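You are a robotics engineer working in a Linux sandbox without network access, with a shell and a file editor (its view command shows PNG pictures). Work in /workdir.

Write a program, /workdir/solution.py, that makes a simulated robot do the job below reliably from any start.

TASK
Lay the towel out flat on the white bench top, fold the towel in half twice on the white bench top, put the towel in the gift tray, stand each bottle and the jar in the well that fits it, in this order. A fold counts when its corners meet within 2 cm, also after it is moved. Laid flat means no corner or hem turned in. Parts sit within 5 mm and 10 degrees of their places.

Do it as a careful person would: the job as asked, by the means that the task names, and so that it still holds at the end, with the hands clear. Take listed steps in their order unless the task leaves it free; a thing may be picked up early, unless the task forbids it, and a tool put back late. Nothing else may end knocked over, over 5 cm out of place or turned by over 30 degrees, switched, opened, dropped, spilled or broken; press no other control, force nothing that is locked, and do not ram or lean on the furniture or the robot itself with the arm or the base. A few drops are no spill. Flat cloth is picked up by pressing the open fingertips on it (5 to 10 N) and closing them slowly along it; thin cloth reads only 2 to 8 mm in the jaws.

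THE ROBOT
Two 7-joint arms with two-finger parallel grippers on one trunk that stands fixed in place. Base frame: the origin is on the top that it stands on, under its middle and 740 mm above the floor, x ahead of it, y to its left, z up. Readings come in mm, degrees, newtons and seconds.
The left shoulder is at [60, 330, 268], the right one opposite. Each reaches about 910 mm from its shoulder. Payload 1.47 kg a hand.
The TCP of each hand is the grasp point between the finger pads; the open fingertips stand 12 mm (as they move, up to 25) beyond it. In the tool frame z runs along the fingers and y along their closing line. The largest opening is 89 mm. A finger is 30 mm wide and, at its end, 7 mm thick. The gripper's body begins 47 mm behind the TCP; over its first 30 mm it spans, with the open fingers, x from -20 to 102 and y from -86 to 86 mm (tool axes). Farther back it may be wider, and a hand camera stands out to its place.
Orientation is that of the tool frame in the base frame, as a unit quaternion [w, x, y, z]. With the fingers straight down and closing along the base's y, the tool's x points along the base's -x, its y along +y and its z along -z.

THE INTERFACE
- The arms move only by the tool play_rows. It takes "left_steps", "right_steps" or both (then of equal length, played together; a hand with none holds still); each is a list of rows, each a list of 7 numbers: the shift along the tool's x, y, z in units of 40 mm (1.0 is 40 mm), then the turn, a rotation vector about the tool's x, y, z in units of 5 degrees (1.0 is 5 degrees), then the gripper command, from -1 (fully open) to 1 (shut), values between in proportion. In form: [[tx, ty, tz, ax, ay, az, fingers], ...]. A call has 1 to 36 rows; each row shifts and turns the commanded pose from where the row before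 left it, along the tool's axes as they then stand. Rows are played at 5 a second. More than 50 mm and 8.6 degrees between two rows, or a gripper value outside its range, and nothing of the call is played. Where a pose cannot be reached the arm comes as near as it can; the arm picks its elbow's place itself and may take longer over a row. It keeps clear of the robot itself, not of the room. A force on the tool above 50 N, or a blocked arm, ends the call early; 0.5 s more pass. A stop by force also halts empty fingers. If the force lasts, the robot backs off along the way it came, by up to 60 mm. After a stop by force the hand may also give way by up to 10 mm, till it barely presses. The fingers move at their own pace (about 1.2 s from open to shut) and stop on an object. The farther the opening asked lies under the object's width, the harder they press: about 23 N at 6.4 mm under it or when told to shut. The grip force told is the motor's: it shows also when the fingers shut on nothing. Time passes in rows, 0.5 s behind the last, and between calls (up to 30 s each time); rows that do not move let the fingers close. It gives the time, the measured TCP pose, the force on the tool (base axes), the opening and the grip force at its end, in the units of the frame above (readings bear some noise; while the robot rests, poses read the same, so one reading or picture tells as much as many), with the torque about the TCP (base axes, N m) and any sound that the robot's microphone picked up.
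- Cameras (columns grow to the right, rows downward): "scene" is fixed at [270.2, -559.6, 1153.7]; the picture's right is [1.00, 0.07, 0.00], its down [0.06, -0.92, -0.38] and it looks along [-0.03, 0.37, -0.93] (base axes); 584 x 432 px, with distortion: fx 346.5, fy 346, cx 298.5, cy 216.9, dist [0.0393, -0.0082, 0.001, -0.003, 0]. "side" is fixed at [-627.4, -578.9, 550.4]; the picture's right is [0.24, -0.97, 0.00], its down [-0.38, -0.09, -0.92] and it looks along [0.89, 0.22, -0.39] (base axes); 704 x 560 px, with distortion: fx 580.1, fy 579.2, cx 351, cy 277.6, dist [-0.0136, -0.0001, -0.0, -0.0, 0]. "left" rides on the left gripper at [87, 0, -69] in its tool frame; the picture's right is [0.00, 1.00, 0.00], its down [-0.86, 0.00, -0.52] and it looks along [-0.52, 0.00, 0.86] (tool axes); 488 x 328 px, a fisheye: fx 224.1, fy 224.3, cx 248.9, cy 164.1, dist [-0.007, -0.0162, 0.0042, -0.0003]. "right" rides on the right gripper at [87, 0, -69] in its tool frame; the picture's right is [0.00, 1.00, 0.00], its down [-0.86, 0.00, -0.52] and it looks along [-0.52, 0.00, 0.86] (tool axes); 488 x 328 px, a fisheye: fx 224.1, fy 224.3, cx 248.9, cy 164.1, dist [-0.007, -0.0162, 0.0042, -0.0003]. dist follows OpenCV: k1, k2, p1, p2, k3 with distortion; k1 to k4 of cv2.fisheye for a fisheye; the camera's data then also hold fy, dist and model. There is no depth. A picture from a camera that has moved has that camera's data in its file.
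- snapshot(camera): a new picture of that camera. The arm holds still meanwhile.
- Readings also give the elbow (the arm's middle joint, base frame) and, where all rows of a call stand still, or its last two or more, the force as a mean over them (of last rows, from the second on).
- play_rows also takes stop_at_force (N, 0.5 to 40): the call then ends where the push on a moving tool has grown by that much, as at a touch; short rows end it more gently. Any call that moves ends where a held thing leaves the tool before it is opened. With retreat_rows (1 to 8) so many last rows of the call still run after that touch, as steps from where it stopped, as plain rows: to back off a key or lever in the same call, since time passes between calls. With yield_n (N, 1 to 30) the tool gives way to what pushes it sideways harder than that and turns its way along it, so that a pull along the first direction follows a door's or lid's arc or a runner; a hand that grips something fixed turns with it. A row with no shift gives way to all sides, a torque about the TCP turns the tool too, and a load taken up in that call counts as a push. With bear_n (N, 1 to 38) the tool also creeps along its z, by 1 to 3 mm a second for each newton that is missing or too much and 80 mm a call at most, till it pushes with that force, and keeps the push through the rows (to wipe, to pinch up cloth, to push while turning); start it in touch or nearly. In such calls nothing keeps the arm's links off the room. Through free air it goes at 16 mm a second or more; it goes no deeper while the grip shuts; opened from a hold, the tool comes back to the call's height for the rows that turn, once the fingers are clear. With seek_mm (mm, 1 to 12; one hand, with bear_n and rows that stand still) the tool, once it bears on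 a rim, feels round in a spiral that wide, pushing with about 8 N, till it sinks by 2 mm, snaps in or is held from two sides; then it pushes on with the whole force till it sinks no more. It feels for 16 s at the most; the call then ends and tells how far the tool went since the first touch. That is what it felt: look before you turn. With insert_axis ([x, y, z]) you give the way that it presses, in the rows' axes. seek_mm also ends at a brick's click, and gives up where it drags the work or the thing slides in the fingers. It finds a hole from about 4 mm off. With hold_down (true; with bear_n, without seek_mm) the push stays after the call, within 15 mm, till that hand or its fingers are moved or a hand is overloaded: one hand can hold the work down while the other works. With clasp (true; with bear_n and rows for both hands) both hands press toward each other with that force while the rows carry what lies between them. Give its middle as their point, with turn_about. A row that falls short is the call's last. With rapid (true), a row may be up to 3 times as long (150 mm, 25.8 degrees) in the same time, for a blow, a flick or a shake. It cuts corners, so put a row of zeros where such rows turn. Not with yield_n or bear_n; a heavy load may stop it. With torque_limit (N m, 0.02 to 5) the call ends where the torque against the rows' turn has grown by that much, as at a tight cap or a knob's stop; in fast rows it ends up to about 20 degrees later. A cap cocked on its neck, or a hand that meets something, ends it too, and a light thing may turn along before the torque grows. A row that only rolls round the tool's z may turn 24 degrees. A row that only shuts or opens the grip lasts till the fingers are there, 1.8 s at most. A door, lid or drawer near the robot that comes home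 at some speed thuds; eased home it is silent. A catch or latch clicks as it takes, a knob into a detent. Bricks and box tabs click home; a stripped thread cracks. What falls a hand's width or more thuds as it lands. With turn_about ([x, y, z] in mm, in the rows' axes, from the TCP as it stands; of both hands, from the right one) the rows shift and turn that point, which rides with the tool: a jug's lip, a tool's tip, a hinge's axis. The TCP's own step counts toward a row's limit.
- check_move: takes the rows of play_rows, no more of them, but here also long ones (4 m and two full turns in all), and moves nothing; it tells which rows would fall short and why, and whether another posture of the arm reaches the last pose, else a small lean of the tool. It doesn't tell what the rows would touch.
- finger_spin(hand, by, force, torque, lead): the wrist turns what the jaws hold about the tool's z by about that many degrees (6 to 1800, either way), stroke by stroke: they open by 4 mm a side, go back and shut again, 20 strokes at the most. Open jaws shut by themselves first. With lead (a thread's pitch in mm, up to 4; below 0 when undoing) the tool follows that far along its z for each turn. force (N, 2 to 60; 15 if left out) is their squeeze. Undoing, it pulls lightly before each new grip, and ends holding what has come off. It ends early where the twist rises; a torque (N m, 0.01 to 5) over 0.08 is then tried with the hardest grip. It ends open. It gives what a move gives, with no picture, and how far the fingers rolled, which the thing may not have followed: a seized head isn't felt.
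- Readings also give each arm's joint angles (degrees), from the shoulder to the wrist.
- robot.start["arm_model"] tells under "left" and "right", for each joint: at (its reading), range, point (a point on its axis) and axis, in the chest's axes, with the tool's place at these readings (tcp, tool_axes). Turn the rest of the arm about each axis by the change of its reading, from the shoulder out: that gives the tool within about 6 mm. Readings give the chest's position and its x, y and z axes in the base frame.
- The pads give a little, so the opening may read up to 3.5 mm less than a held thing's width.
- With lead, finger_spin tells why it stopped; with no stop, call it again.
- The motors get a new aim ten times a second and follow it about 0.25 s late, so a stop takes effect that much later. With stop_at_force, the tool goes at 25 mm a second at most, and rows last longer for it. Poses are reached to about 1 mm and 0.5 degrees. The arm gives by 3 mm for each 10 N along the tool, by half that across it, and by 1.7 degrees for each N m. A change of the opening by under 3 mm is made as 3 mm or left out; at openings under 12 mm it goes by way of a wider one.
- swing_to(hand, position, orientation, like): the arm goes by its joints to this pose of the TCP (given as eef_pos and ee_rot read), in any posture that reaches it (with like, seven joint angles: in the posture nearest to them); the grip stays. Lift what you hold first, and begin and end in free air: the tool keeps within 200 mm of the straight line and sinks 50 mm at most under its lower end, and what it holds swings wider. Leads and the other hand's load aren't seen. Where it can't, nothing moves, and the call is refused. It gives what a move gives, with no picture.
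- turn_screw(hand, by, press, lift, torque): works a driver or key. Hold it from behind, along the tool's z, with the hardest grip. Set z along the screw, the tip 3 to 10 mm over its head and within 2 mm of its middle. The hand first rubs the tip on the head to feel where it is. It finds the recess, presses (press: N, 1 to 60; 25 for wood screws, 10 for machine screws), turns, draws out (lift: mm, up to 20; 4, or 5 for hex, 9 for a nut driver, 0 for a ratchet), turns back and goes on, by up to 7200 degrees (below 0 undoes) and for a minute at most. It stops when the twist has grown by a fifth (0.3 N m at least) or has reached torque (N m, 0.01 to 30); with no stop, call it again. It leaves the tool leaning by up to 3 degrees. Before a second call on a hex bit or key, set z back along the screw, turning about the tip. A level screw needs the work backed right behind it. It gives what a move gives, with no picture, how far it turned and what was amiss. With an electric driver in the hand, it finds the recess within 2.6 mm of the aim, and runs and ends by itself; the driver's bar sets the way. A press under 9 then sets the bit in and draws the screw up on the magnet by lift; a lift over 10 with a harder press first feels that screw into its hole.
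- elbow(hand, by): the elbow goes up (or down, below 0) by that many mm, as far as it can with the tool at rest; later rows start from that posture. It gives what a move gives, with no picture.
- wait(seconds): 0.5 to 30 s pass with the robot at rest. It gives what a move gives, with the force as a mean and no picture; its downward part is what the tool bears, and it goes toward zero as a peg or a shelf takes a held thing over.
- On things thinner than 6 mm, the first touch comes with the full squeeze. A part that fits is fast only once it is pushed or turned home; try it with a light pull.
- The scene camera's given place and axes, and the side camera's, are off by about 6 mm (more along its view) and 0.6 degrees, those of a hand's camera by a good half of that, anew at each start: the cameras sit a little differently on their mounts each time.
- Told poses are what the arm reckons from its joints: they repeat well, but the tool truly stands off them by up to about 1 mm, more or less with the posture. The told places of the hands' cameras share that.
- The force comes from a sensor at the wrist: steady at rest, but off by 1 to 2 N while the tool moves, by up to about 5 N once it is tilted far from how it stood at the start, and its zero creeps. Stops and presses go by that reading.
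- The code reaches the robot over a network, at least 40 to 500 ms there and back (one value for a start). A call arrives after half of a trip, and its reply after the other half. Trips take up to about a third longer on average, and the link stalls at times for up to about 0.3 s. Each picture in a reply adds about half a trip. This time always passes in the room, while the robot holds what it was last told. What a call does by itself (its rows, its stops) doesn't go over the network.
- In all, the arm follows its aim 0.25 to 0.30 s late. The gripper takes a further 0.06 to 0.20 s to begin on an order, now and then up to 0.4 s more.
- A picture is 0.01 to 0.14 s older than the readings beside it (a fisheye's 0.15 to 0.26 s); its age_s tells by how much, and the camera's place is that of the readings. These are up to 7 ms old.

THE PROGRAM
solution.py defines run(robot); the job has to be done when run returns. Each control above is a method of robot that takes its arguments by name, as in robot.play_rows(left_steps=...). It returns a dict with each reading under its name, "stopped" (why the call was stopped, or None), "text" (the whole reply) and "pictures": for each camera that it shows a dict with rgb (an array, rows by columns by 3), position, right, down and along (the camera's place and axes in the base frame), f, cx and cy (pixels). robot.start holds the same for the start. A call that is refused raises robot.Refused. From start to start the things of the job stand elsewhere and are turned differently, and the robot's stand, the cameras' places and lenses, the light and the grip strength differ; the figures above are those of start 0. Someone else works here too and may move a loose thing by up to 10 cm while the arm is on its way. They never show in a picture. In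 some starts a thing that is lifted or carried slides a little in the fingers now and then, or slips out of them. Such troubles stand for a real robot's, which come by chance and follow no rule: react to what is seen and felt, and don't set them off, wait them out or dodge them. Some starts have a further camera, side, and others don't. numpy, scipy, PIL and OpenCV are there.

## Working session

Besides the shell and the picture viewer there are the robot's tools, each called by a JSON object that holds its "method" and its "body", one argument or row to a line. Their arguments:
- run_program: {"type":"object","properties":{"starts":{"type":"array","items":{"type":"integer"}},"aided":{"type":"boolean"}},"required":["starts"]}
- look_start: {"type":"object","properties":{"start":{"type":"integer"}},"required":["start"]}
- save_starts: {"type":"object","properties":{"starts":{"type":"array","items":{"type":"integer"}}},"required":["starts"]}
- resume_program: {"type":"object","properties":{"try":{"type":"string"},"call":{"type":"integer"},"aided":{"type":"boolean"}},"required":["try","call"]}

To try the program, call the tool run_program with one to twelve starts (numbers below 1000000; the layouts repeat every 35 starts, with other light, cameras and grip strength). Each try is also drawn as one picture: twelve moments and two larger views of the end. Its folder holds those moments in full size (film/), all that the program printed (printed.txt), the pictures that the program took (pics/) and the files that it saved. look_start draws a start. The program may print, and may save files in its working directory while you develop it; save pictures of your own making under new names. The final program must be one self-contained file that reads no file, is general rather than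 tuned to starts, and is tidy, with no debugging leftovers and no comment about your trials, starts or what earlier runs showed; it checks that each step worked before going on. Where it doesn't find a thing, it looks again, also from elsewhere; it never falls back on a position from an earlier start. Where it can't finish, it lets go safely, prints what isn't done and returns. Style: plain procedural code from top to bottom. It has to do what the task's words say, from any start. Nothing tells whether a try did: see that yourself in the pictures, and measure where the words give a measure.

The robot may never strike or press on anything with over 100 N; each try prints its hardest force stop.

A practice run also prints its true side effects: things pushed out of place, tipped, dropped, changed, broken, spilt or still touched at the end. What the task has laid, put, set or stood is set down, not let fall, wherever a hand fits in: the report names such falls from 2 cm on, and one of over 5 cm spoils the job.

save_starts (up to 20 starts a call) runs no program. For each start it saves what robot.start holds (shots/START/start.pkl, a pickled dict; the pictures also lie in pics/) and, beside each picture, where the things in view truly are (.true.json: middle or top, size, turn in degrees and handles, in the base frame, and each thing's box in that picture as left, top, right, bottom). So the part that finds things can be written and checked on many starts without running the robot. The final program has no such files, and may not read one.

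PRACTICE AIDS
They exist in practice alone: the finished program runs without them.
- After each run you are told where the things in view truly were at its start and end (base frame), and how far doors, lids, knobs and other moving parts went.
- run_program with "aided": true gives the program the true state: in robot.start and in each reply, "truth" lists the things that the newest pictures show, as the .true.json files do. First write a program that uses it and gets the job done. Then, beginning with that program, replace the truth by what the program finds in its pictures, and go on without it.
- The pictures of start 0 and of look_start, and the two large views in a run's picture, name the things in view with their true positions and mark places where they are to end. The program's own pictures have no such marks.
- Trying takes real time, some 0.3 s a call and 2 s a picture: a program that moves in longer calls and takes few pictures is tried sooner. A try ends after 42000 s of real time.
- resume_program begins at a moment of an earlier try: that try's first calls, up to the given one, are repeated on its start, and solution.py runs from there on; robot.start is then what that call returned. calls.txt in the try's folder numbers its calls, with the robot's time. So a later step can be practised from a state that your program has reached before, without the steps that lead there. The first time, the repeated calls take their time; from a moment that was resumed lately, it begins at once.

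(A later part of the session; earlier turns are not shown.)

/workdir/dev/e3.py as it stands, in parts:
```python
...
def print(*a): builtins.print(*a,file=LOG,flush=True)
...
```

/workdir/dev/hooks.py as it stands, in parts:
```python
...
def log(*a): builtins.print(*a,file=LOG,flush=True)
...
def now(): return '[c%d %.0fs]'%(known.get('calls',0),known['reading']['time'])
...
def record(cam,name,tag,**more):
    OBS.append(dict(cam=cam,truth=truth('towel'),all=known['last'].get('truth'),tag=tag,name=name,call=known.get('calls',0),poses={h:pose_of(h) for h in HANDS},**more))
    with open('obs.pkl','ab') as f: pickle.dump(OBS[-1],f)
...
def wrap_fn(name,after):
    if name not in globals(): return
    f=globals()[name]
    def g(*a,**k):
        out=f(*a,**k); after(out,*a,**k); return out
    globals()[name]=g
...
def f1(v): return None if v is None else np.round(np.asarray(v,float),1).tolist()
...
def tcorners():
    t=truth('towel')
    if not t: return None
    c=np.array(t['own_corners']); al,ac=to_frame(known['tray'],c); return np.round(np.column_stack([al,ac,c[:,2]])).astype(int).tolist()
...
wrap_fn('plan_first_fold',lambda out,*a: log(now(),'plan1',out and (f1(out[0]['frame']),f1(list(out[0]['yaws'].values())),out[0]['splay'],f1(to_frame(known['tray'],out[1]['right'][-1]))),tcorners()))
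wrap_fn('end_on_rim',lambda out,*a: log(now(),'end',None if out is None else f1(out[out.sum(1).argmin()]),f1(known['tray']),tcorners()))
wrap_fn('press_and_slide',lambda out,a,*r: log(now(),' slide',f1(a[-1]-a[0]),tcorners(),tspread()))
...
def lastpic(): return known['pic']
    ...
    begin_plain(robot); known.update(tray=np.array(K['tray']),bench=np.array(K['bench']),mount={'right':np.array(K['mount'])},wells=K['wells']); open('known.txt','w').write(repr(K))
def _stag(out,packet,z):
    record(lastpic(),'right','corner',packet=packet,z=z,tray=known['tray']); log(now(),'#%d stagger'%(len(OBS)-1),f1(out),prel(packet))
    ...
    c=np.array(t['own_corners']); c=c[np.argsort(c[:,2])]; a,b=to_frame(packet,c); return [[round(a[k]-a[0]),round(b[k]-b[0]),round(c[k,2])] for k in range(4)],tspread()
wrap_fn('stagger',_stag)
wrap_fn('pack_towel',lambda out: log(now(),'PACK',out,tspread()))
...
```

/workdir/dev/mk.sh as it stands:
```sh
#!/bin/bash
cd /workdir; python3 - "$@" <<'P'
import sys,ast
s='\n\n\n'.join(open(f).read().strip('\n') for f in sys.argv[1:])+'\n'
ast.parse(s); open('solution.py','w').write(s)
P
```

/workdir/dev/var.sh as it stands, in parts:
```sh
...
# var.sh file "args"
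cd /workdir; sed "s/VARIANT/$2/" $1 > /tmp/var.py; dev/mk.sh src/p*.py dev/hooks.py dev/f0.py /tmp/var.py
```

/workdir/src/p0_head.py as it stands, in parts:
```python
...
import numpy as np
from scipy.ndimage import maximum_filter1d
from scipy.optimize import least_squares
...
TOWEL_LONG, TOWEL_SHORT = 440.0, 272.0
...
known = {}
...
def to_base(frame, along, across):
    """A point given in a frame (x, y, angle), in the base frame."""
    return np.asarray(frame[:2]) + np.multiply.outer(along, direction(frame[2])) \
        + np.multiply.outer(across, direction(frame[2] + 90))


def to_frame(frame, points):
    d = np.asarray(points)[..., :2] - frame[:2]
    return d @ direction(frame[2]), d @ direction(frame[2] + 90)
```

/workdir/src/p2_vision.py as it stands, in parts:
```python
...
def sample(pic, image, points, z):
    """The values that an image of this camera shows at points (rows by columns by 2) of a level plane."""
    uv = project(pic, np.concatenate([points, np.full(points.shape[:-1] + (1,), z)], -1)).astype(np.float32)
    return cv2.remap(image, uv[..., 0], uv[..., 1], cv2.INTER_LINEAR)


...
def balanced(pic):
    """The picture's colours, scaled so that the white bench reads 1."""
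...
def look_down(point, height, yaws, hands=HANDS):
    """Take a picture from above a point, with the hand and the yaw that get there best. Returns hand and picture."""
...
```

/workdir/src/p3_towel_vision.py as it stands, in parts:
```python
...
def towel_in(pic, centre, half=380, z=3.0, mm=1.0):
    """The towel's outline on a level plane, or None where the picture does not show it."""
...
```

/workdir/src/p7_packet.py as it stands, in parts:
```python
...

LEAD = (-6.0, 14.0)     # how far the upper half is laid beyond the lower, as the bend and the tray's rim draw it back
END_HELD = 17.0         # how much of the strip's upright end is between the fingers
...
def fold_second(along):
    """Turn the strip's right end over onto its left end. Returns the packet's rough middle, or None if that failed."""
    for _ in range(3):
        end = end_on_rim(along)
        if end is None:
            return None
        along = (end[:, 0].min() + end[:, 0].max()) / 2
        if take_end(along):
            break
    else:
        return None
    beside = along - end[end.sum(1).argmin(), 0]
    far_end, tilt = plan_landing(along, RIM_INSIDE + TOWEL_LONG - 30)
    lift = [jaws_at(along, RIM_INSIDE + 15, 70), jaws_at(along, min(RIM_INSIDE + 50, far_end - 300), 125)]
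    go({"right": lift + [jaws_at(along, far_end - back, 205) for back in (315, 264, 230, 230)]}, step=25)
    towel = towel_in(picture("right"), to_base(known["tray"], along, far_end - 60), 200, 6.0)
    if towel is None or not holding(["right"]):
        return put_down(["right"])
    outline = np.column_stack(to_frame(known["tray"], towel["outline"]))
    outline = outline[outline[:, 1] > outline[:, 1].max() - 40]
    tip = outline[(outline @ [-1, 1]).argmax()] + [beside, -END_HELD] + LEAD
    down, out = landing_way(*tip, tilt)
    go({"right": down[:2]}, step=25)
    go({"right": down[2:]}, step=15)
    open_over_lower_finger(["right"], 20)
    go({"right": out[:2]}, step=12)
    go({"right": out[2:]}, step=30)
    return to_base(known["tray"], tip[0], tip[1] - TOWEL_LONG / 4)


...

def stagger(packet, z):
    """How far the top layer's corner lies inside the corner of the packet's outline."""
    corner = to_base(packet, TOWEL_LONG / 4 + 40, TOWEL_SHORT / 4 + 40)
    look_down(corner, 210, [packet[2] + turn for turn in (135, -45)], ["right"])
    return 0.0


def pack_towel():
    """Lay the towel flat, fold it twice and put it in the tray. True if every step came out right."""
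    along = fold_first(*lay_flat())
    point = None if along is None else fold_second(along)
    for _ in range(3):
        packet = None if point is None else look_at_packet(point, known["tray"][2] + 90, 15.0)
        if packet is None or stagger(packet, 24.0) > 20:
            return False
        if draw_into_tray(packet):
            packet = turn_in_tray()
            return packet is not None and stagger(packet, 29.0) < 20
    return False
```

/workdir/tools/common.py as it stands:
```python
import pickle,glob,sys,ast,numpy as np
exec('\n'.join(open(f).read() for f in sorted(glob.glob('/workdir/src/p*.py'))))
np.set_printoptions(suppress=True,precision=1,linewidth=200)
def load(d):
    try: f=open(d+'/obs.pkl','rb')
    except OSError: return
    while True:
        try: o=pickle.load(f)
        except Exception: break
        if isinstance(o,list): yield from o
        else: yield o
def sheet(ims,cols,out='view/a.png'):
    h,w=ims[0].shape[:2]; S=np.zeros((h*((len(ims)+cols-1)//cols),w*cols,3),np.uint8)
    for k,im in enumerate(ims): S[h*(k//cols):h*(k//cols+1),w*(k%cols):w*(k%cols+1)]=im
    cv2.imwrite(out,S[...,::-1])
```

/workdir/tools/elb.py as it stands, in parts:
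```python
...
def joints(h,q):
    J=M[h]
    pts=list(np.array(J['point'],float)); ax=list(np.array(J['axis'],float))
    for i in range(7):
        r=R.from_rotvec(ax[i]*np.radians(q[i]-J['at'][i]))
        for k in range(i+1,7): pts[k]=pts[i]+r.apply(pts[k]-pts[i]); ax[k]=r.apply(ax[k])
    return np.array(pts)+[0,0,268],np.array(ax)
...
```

View /workdir/view/a.png

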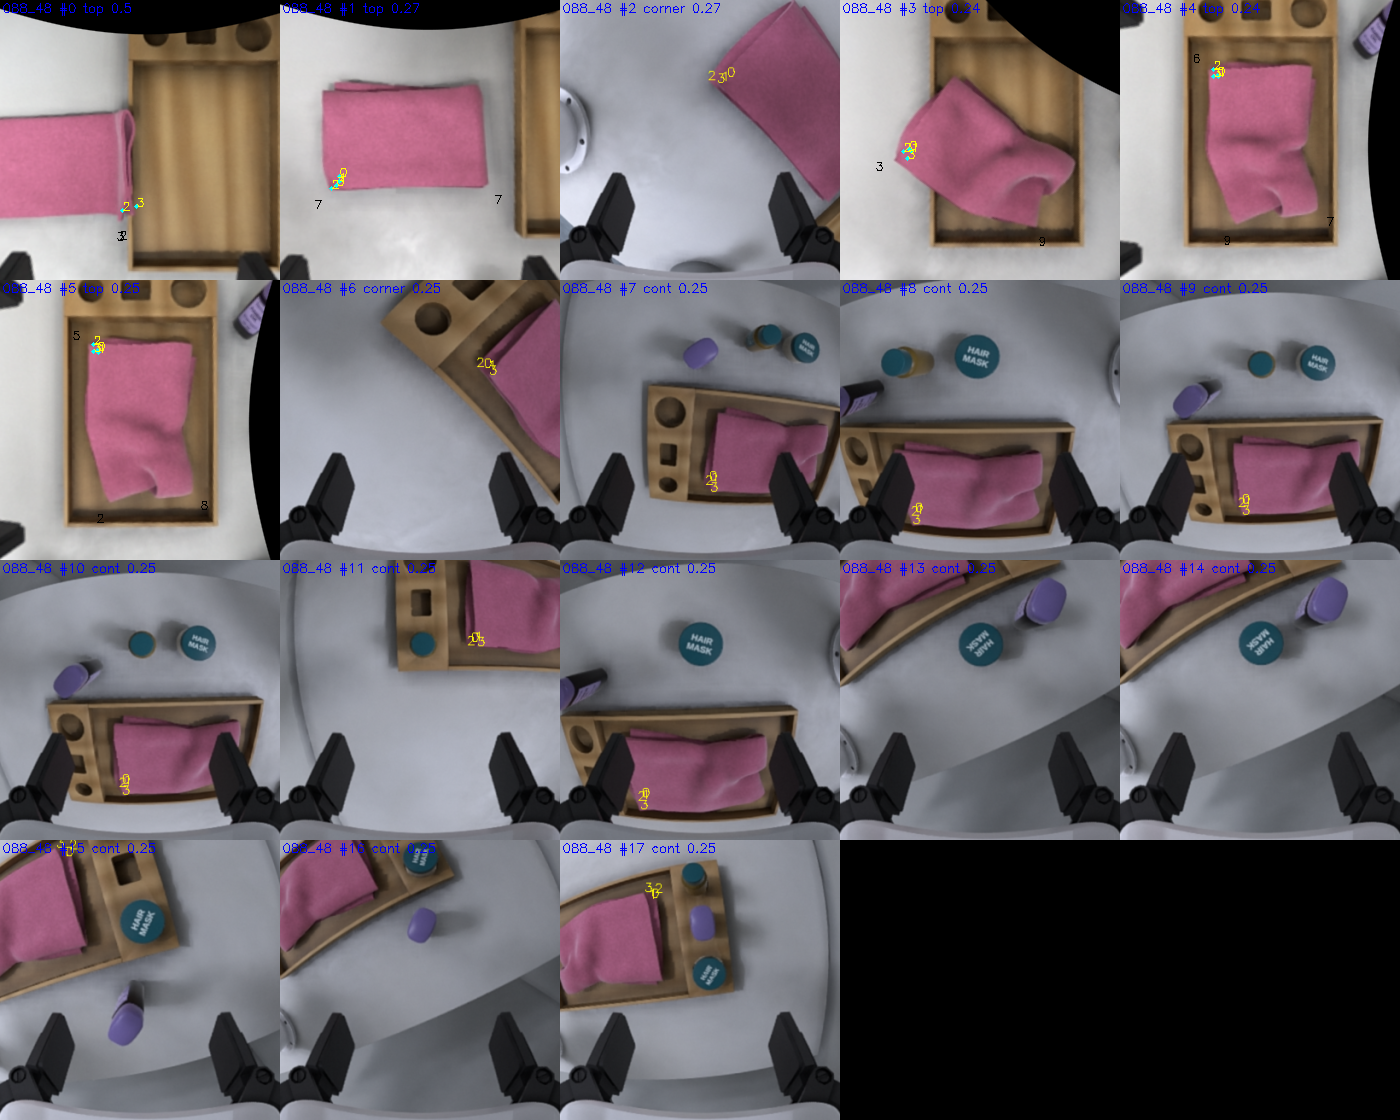

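```bash
cd /workdir; grep -E "stagger|FOLD2|packet|gather|CARRY" runs/077*/log.txt | cut -c1-200; for r in 074 075; do cut -c1-200 runs/$r*/log.txt; done; cat /tmp/cv.py
```

```text
[c14 258s] FOLD2 [[-102, 504, 21], [-109, 506, 17], [-102, 504, 9], [-101, 501, 3]] 9
[c16 260s] packet True [-39.3, 400.5] [142.9, 223.7] fill 0.94 89.6 true [-41.5, 401.5] 9
[c18 264s] #2 stagger 0.0 ([[0, 0, 3], [3, 1, 9], [5, 8, 17], [3, 1, 21]], 9)
[c22 277s] gather True r [350, -64, 37, -45] gap 16.0/19N F[0, 0, 7] [[-94, 500, 21], [-99, 505, 17], [-93, 503, 9], [-92, 500, 3]] 9
[c25 292s] CARRY True [[-48, 143, 33], [-52, 148, 27], [-48, 148, 14], [-47, 147, 3]] 6
[c27 294s] packet True [-44.3, 35.7] [140.4, 195.0] fill 0.90 61.5 true [-43.5, 36.5] 6
[c33 305s] packet True [-31.2, 1.8] [145.0, 209.1] fill 0.89 1.7 true [-29.4, 2.5] 8
[c35 308s] #5 stagger 0.0 ([[0, 0, 10], [-1, -2, 15], [-2, -2, 22], [-4, -7, 27]], 8)
[c4 266s] gather True r [366, 26, 36, -45] gap 16.3/18N F[0, -1, 7] [[-85, 404, 3], [-93, 398, 4], [-84, 404, 14], [-80, 392, 29]] 14
[c5 266s] #0 h ([[277, 205, 3], [269, 199, 4], [278, 205, 14], [282, 193, 29]], 0.22, 41.0)
   [-10.5, 159.2] r [351, -40, 82, -59] gap 15.2/15N F[0, 0, -1] [[-59, 343, 3], [-69, 339, 4], [-58, 343, 14], [-57, 331, 29]] 14
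[c7 268s] #1 h ([[303, 144, 3], [293, 140, 4], [304, 144, 14], [305, 132, 29]], 0.2, 85.0)
   [-34.1, 46.9] r [328, -152, 86, -77] gap 14.8/14N F[0, 0, -1] [[-39, 239, 3], [-50, 237, 4], [-38, 239, 14], [-40, 226, 29]] 15
[c9 270s] #2 h ([[323, 40, 3], [312, 38, 4], [324, 40, 14], [322, 27, 29]], 0.2, 89.0)
   [-50.3, -42.4] r [311, -242, 47, -82] gap 14.8/14N F[1, 1, 3] [[-42, 157, 3], [-49, 153, 10], [-38, 149, 22], [-43, 141, 48]] 16
[c11 273s] #3 h ([[320, -43, 3], [313, -46, 10], [324, -50, 22], [319, -58, 47]], 0.21, 54.0)
 END [[-42, 156, 3], [-49, 152, 10], [-38, 149, 22], [-43, 141, 49]] 15
[c15 283s] packet False [-50.7, 45.0] [149.9, 200.4] fill 0.81 None true [-52.7, 37.4] 15
[c15 283s] Traceback (most recent call last):
  File "solution.py", line 1582, in guarded
    try: f()
         ~^^
  File "solution.py", line 1688, in job
    cc(32,32,45,80,(-52,-43),37)
    ~~^^^^^^^^^^^^^^^^^^^^^^^^^^
  File "solution.py", line 1681, in cc
    goal=in_tray(BAY_ALONG,0,-90); start=pk-[0,0,90]; start[2]=pk[2]-90
                                         ~~^~~~~~~~~
TypeError: unsupported operand type(s) for -: 'NoneType' and 'list'

[c4 266s] gather True r [353, 38, 38, -45] gap 16.0/16N F[0, -1, 7] [[-85, 406, 3], [-94, 400, 4], [-85, 406, 14], [-80, 395, 30]] 15
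[c5 266s] #0 h ([[277, 207, 3], [268, 201, 4], [277, 207, 14], [282, 196, 30]], 0.22, 37.0)
   [-20.3, 170.1] r [341, -29, 85, -59] gap 13.1/22N F[0, 0, 0] [[-62, 340, 3], [-71, 336, 4], [-60, 340, 14], [-58, 329, 29]] 15
[c7 268s] #1 h ([[300, 141, 3], [291, 137, 4], [302, 141, 14], [304, 130, 29]], 0.2, 85.0)
   [-35.1, 61.2] r [327, -138, 88, -75] gap 13.1/22N F[0, 0, -1] [[-34, 239, 3], [-45, 237, 4], [-33, 238, 14], [-34, 226, 29]] 16
[c9 271s] #2 h ([[328, 40, 3], [317, 39, 4], [329, 39, 14], [328, 27, 29]], 0.2, 87.0)
   [-46.9, -29.2] r [315, -229, 49, -81] gap 12.7/22N F[0, 1, 4] [[-29, 153, 3], [-39, 146, 13], [-28, 147, 30], [-31, 138, 50]] 15
[c11 273s] #3 h ([[333, -46, 3], [323, -53, 13], [334, -53, 29], [331, -62, 52]], 0.21, 52.0)
 END [[-34, 148, 3], [-43, 140, 16], [-32, 143, 34], [-35, 132, 54]] 16
[c15 283s] packet True [-43.0, 37.7] [144.1, 201.3] fill 0.86 53.1 true [-46.7, 32.4] 16
[c19 292s]  slide [12.0, -37.7, -56.1] [[66, 73, 8], [56, 74, 14], [60, 60, 19], [48, 53, 33]] 27
[c21 294s] packet True [-33.8, 1.0] [150.7, 210.5] fill 0.85 2.1 true [-35.7, -0.6] 27
import sys
sys.path.insert(0,'/workdir/tools')
from obsview import *
tiles=[]
for d in sys.argv[1:]:
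  for k,o in enumerate(load(d+'/obs.pkl')):
    if o['tag']!='corner': continue
    pic,pk,z=o['cam'],o['packet'],o['z']
    mm=0.25; t=np.arange(-70,30,mm)
    A,B=np.meshgrid(t,t,indexing='ij')
    pts=to_base(pk,TOWEL_LONG/4+A,TOWEL_SHORT/4+B)
    im=sample(pic,balanced(pic),pts,z)
    im=np.ascontiguousarray(np.clip(im*255,0,255).astype(np.uint8))
    if o['truth']:
      for c in o['truth']['own_corners']:
        c=np.array(c,float); r=c-pic['position']; q=pic['position']+r*(z-pic['position'][2])/r[2]
        a,b=to_frame(pk,q); cv2.circle(im,(int((b-TOWEL_SHORT/4+70)/mm),int((a-TOWEL_LONG/4+70)/mm)),3,(0,255,255),-1)
    tiles.append(np.vstack([im,cv2.resize(pic['rgb'],(400,269))]))
cv2.imwrite('/workdir/view/a.png',np.hstack(tiles)[...,::-1])
```

```bash
cd /workdir; python3 /tmp/cv.py runs/077_start0 runs/088_start48; cp /tmp/cv.py tools/cv.py
```

```text
(no output)
```

View /workdir/view/a.png

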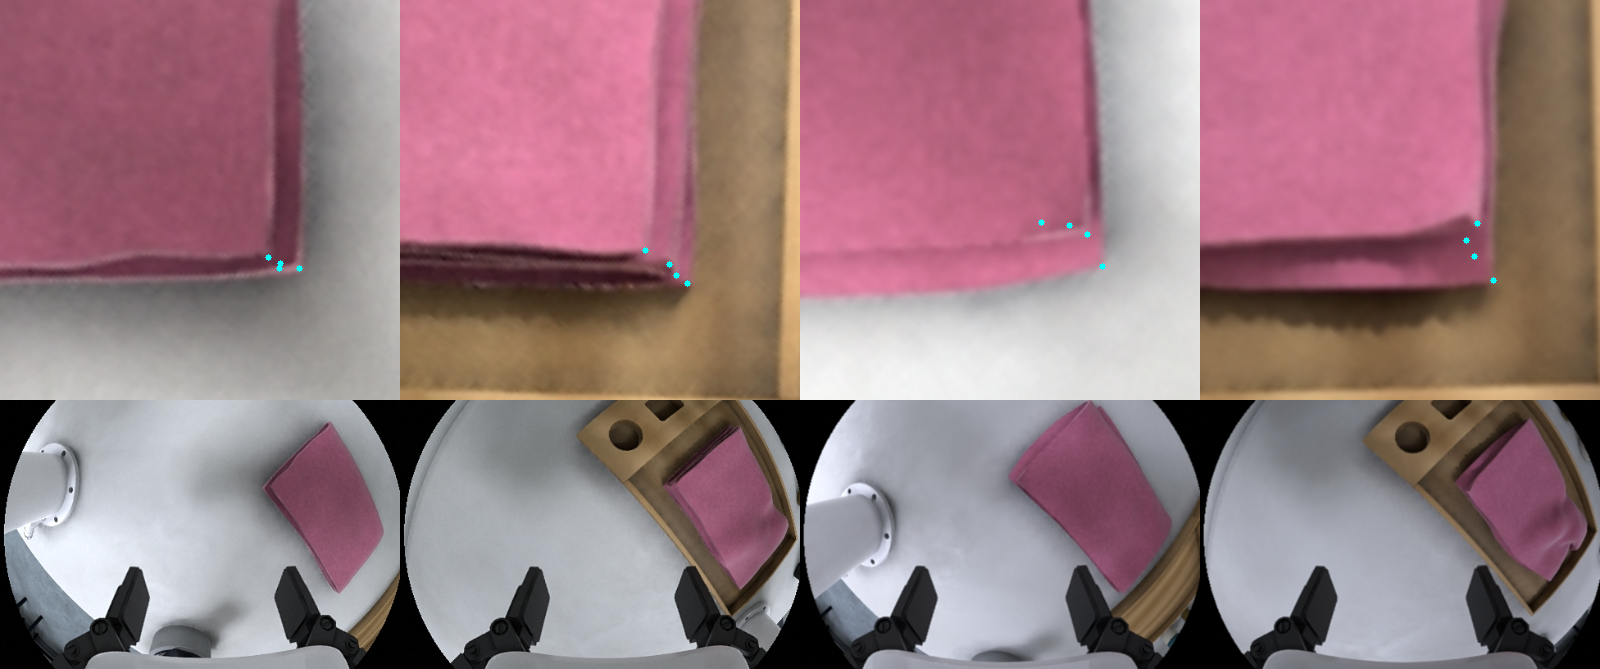

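```bash
cd /workdir; python3 - <<'P'
s=open('src/p7_packet.py').read()
a=s.index('def stagger('); b=s.index('def pack_towel(')
s=s[:a]+'''def stagger_in(pic, packet, z):
    """How far the top layer's corner lies inside the corner of a packet's outline, as a picture shows its two hems."""
    towel, insets = towel_in(pic, to_base(packet, TOWEL_LONG / 4, TOWEL_SHORT / 4), 110, z), []
    if towel is None:
        return np.inf
    outline, light = np.column_stack(to_frame(packet, towel["outline"])), np.log(balanced(pic).sum(-1) + 0.1)
    corner, depths = outline[outline.sum(1).argmax()], np.arange(0, 45, 0.5)
    for k, inward in enumerate(-np.eye(2)):
        hem = outline[(abs(corner[1 - k] - outline[:, 1 - k] - 35) < 17) & (abs(corner[k] - outline[:, k]) < 25)]
        if len(hem) < 10:
            return np.inf
        lines = hem[:, None] + depths[:, None] * inward
        profile = sample(pic, light, to_base(packet, lines[..., 0], lines[..., 1]), z).mean(0)
        step = abs(gaussian_filter1d(profile, 2, order=1) - gaussian_filter1d(median_filter(np.gradient(profile), 25), 2))
        insets.append(depths[(step > 0.004) & (step == maximum_filter1d(step, 9))].max(initial=0))
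    return np.hypot(*insets)


def corners_meet(packet, z):
    """Whether a packet's layers end together at its open corner, seen from close above it."""
    corner = to_base(packet, TOWEL_LONG / 4, TOWEL_SHORT / 4)
    return stagger_in(look_down(corner, 210, [packet[2] + turn for turn in (135, -45)], ["right"])[1], packet, z) < 19


'''+s[b:]
s=s.replace("stagger(packet, 24.0) > 20","not corners_meet(packet, 22.0)").replace("stagger(packet, 29.0) < 20","corners_meet(packet, 27.0)")
s=s.replace("LEAD = (-6.0, 14.0) ","LEAD = (-3.0, 11.0) ")
s=s.replace('''    beside = along - end[end.sum(1).argmin(), 0]
''','')
s=s.replace('''    tip = outline[(outline @ [-1, 1]).argmax()] + [beside, -END_HELD] + LEAD''','''    tip = outline[(outline @ [-1, 1]).argmax()] + [along - end[:, 0].min(), -END_HELD] + LEAD''')
open('src/p7_packet.py','w').write(s)
s=open('src/p0_head.py').read()
s=s.replace("import maximum_filter1d","import gaussian_filter1d, maximum_filter1d, median_filter")
open('src/p0_head.py','w').write(s)
s=open('dev/hooks.py').read()
s=s.replace("def _stag(out,packet,z):","def _stag(out,pic,packet,z):").replace("wrap_fn('stagger',_stag)","wrap_fn('stagger_in',_stag)")
s=s.replace("f1(out[out.sum(1).argmin()]),f1(known['tray'])","(f1(out.min(0)),f1(out.max(0))),f1(known['tray'])")
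s+='''
wrap_fn('landing_way',lambda out,*a: sys._getframe(2).f_code.co_name=='fold_second' and (record(lastpic(),'hand','top',centre=to_base(known['tray'],a[0],a[1]-60)),log(now(),'aim',f1(a),tcorners())))
import sys
'''
open('dev/hooks.py','w').write(s)
P
cat > tools/stag.py <<'P'
exec(open('tools/common.py').read())
for d in sys.argv[1:]:
    for k,o in enumerate(load(d)):
        if o['tag']!='corner': continue
        pic,pk,z=o['cam'],o['packet'],o['z']; tr=''
        if o['truth']:
            c=np.array(o['truth']['own_corners'],float); c=c[np.argsort(c[:,2])]; r=c-pic['position']; q=pic['position']+r*((z-pic['position'][2])/r[:,2:]); P=np.column_stack(to_frame(pk,q))
            tr=(P.max(0)-P[3],np.linalg.norm(P.max(0)-P[3]).round(1),'spread',np.linalg.norm(c[:,None,:2]-c[:,:2],axis=-1).max().round())
        print(d,k,'%.1f'%stagger_in(pic,pk,z),tr)
P
python3 tools/stag.py runs/077* runs/088*
```

```text
runs/077_start0 2 7.5 (array([2.9, 7.7]), np.float64(8.3), 'spread', np.float64(9.0))
runs/077_start0 5 12.4 (array([ 8.1, 10.6]), np.float64(13.3), 'spread', np.float64(8.0))
runs/088_start48 2 17.1 (array([8. , 3.7]), np.float64(8.8), 'spread', np.float64(21.0))
runs/088_start48 6 12.7 (array([14.4,  4.1]), np.float64(15.0), 'spread', np.float64(13.0))
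```

```bash
cd /workdir; dev/mk.sh src/p*.py dev/hooks.py; cat > tools/last.sh <<'E'
#!/bin/bash
# last.sh [cols size R]: log and pictures of the newest run (or $D)
cd /workdir; d=${D:-$(ls -td runs/* | head -1)}; grep -vE "\] (look|well|seat|take) (jar|shampoo|cond)" $d/log.txt | cut -c1-${W:-200} | sed 's/np.float64//g'; grep -E "None" $d/log.txt | grep -E "(jar|shampoo|cond)" | cut -c1-150; echo min wall $(grep -o "wall \[.*\]" $d/joints.txt | tr -d 'wal[],' | awk 'BEGIN{a=999;b=999}{if($1<a)a=$1;if($2<b)b=$2}END{print a,b}'); FLOW=1 R=${3:-260} python3 tools/obsview.py view/a.png ${1:-6} ${2:-230} top,corner $d
E
grep -n "tags" tools/obsview.py
```

```text
10:# obsview.py out cols size tags(comma or all) rundirs[:i,j] ; each run starts a new row
12:  out,cols,sz,tags=sys.argv[1],int(sys.argv[2]),int(sys.argv[3]),sys.argv[4].split(',')
18:        if (tags!=['all'] and o['tag'] not in tags) or (sel and k not in sel): continue
```

{"method": "run_program", "body": {
  "starts": [104],
  "aided": true
}}

```text
start 104: the program ran to its end; ended at 451 s after 203 calls; force stops 0; side effects: none; picture: runs/089_start104/film.png
truly, at the start (base frame, mm): towel middle [137.0, 114.0, 20.0], its own corners [[198.0, 91.0, 3.0], [144.0, 203.0, 4.0], [-9.0, 67.0, 3.0], [240.0, 44.0, 23.0]], 27% lying open; white bench top top [262.0, -92.0, 0.0], turned -45.0 degrees; tray top [515.0, -334.0, 5.0], turned -45.0 degrees; round conditioner bottle middle [623.0, -504.0, 44.0], turned 139.0 degrees; small shampoo bottle middle [737.0, -365.0, 51.0], turned -10.0 degrees; small mask jar middle [381.0, -573.0, 23.0], turned -168.0 degrees; gift tray middle [537.0, -311.0, 13.0], turned -45.0 degrees
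truly, at the end (base frame, mm): towel middle [411.0, 37.0, 31.0], its own corners [[391.0, 19.0, 12.0], [377.0, 43.0, 2.0], [463.0, 45.0, 5.0], [478.0, 131.0, 4.0]], 19% lying open; white bench top top [262.0, -92.0, 0.0], turned -45.0 degrees; tray top [515.0, -334.0, 5.0], turned -45.0 degrees; round conditioner bottle middle [623.0, -504.0, 44.0], turned 139.0 degrees; small shampoo bottle middle [737.0, -365.0, 51.0], turned -10.0 degrees; small mask jar middle [381.0, -573.0, 23.0], turned -168.0 degrees
Not done: folding the towel into the tray; standing the bottles and the jar in their wells (the towel would not lie flat).
```

```bash
cd /workdir; tools/last.sh
```

```text
[c6 9s] tray [538.4, -312.6, 45.0] ([537.0, -311.0, 13.0], -45.0, 0)
[c18 33s] mount [1.72, 2.38, 4.86, 0.22, -0.42, -0.01] [[589.6, -165.6], [681.0, -257.3], [631.9, -207.9]]
[c20 36s] tray [537.8, -309.6, 45.0] ([537.0, -311.0, 13.0], -45.0, 0)
[c24 43s] #0 look area 0.27 True ([[198, 91, 3], [144, 203, 4], [-9, 67, 3], [240, 44, 23]], 0.27, 58.0)
[c29 58s]  pinch True l [154, 127, 60, -66] gap 6.8/23N F[1, 0, 0]
[c30 65s]  let_go l [423, 38, 90, -65] gap 6.8/22N F[0, 0, 0]
[c32 69s] fetch
[c36 73s] #1 look area 0.22 True ([[431, 80, 3], [450, 94, 3], [383, -15, 3], [405, 32, 3]], 0.22, 92.0)
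[c41 88s]  pinch True l [453, 48, 68, -23] gap 8.4/24N F[0, 0, 0]
[c42 93s]  let_go l [423, 38, 90, -23] gap 8.4/24N F[0, 0, 0]
[c44 96s] fetch
[c48 102s] #2 look area 0.24 True ([[437, 78, 5], [402, 86, 6], [390, -4, 3], [375, 52, 3]], 0.24, 91.0)
[c53 115s]  pinch True l [424, 66, 67, -11] gap 9.6/25N F[0, 0, 0]
[c54 120s]  let_go l [424, 38, 91, -11] gap 9.6/25N F[0, 0, 0]
[c56 124s] fetch
[c60 128s] #3 look area 0.18 True ([[392, 54, 21], [375, 68, 3], [374, -19, 3], [353, 22, 3]], 0.18, 92.0)
[c66 143s]  pinch True l [419, 57, 71, 0] gap 16.8/24N F[0, 0, 0]
[c67 148s]  let_go l [423, 39, 91, 0] gap 16.8/24N F[0, 0, 0]
[c69 152s] fetch
[c72 155s] #4 look area 0.18 True ([[381, 27, 35], [360, 65, 4], [361, -16, 3], [338, 10, 4]], 0.17, 85.0)
[c77 169s]  pinch True l [394, 56, 75, 10] gap 13.6/24N F[0, 0, 0]
[c78 174s]  let_go l [423, 38, 90, 10] gap 13.6/23N F[0, 0, 0]
[c80 177s] fetch
[c83 180s] #5 look area 0.19 True ([[411, 26, 32], [380, 46, 28], [362, 25, 3], [393, 31, 2]], 0.18, 72.0)
[c89 196s]  pinch True l [419, 46, 75, -97] gap 15.6/22N F[1, 0, 0]
[c90 201s]  let_go l [423, 39, 90, -96] gap 15.6/21N F[0, 0, 0]
[c92 204s] fetch
[c96 209s] #6 look area 0.20 True ([[379, 7, 55], [419, 39, 3], [373, -23, 3], [421, 9, 3]], 0.2, 74.0)
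[c102 224s]  pinch True l [428, 42, 65, -84] gap 12.8/20N F[0, 0, -1]
[c103 229s]  let_go l [424, 39, 91, -84] gap 12.4/20N F[0, 0, -1]
[c105 232s] fetch
[c109 237s] #7 look area 0.18 True ([[387, -6, 43], [413, 70, 3], [415, -51, 3], [445, -2, 3]], 0.18, 87.0)
[c115 253s]  pinch True l [430, 52, 61, -70] gap 17.6/22N F[0, 0, 0]
[c116 259s]  let_go l [423, 38, 90, -70] gap 17.2/22N F[1, 0, -1]
[c118 263s] fetch
[c122 268s] #8 look area 0.19 True ([[405, -11, 18], [439, 89, 3], [424, -60, 3], [396, 41, 11]], 0.19, 88.0)
[c128 283s]  pinch True l [431, 38, 61, -59] gap 16.8/23N F[0, 0, -1]
[c129 288s]  let_go l [424, 39, 91, -60] gap 16.8/23N F[0, 0, -1]
[c131 292s] fetch
[c135 297s] #9 look area 0.19 True ([[407, 0, 3], [433, 101, 2], [443, -55, 5], [401, 69, 8]], 0.19, 83.0)
[c141 311s]  pinch True l [444, 51, 58, -45] gap 20.4/24N F[0, 0, -1]
[c142 316s]  let_go l [422, 38, 91, -45] gap 20.4/23N F[0, 0, 0]
[c144 320s] fetch
[c148 324s] #10 look area 0.20 True ([[424, 14, 3], [399, 93, 2], [472, -34, 4], [383, 76, 26]], 0.2, 80.0)
[c155 349s]  pinch False l [356, 114, 57, -114] gap 0.0/22N F[0, 0, 0] r [408, -67, 54, -21] gap 5.6/18N F[0, 0, 0]
[c157 354s]  let_go l [356, 114, 36, -114] gap 0.0/22N F[0, 0, 0] r [409, -68, 37, -21] gap 5.6/18N F[0, 0, 3]
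[c163 365s] #11 look area 0.21 True ([[421, -8, 3], [405, 66, 3], [454, -42, 4], [389, 58, 28]], 0.21, 66.0)
[c170 382s]  pinch True l [396, 16, 59, -28] gap 12.4/21N F[1, 0, 0]
[c171 387s]  let_go l [423, 39, 90, -28] gap 12.0/22N F[0, 0, 0]
[c173 390s] fetch
[c177 395s] #12 look area 0.20 True ([[419, -12, 47], [402, 51, 5], [456, -62, 6], [451, 18, 3]], 0.2, 73.0)
[c182 407s]  pinch True l [446, 45, 61, -9] gap 13.6/21N F[0, 0, -1]
[c183 413s]  let_go l [423, 38, 91, -8] gap 13.2/22N F[0, 0, -1]
[c185 416s] fetch
[c188 419s] #13 look area 0.18 True ([[395, 29, 3], [390, 57, 6], [460, -19, 7], [458, 59, 2]], 0.18, 80.0)
[c193 432s]  pinch True l [427, 62, 67, 4] gap 12.4/24N F[0, 0, 0]
[c194 438s]  let_go l [423, 39, 91, 4] gap 12.0/24N F[0, 0, 0]
[c196 441s] fetch
[c196 441s] Traceback (most recent call last):
  File "solution.py", line 1942, in logged
    try: return step()
                ~~~~^^
  File "solution.py", line 1852, in g
    out=f(*a,**k); after(out,*a,**k); return out
  File "solution.py", line 1423, in pack_towel
    along = fold_first(*lay_flat())
                        ~~~~~~~~^^
  File "solution.py", line 1095, in lay_flat
    raise Trouble("the towel would not lie flat")
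<run_path>.Trouble: the towel would not lie flat

[c200 447s] clear_hands
[c203 450s] clear_hands
min wall 164 526
```

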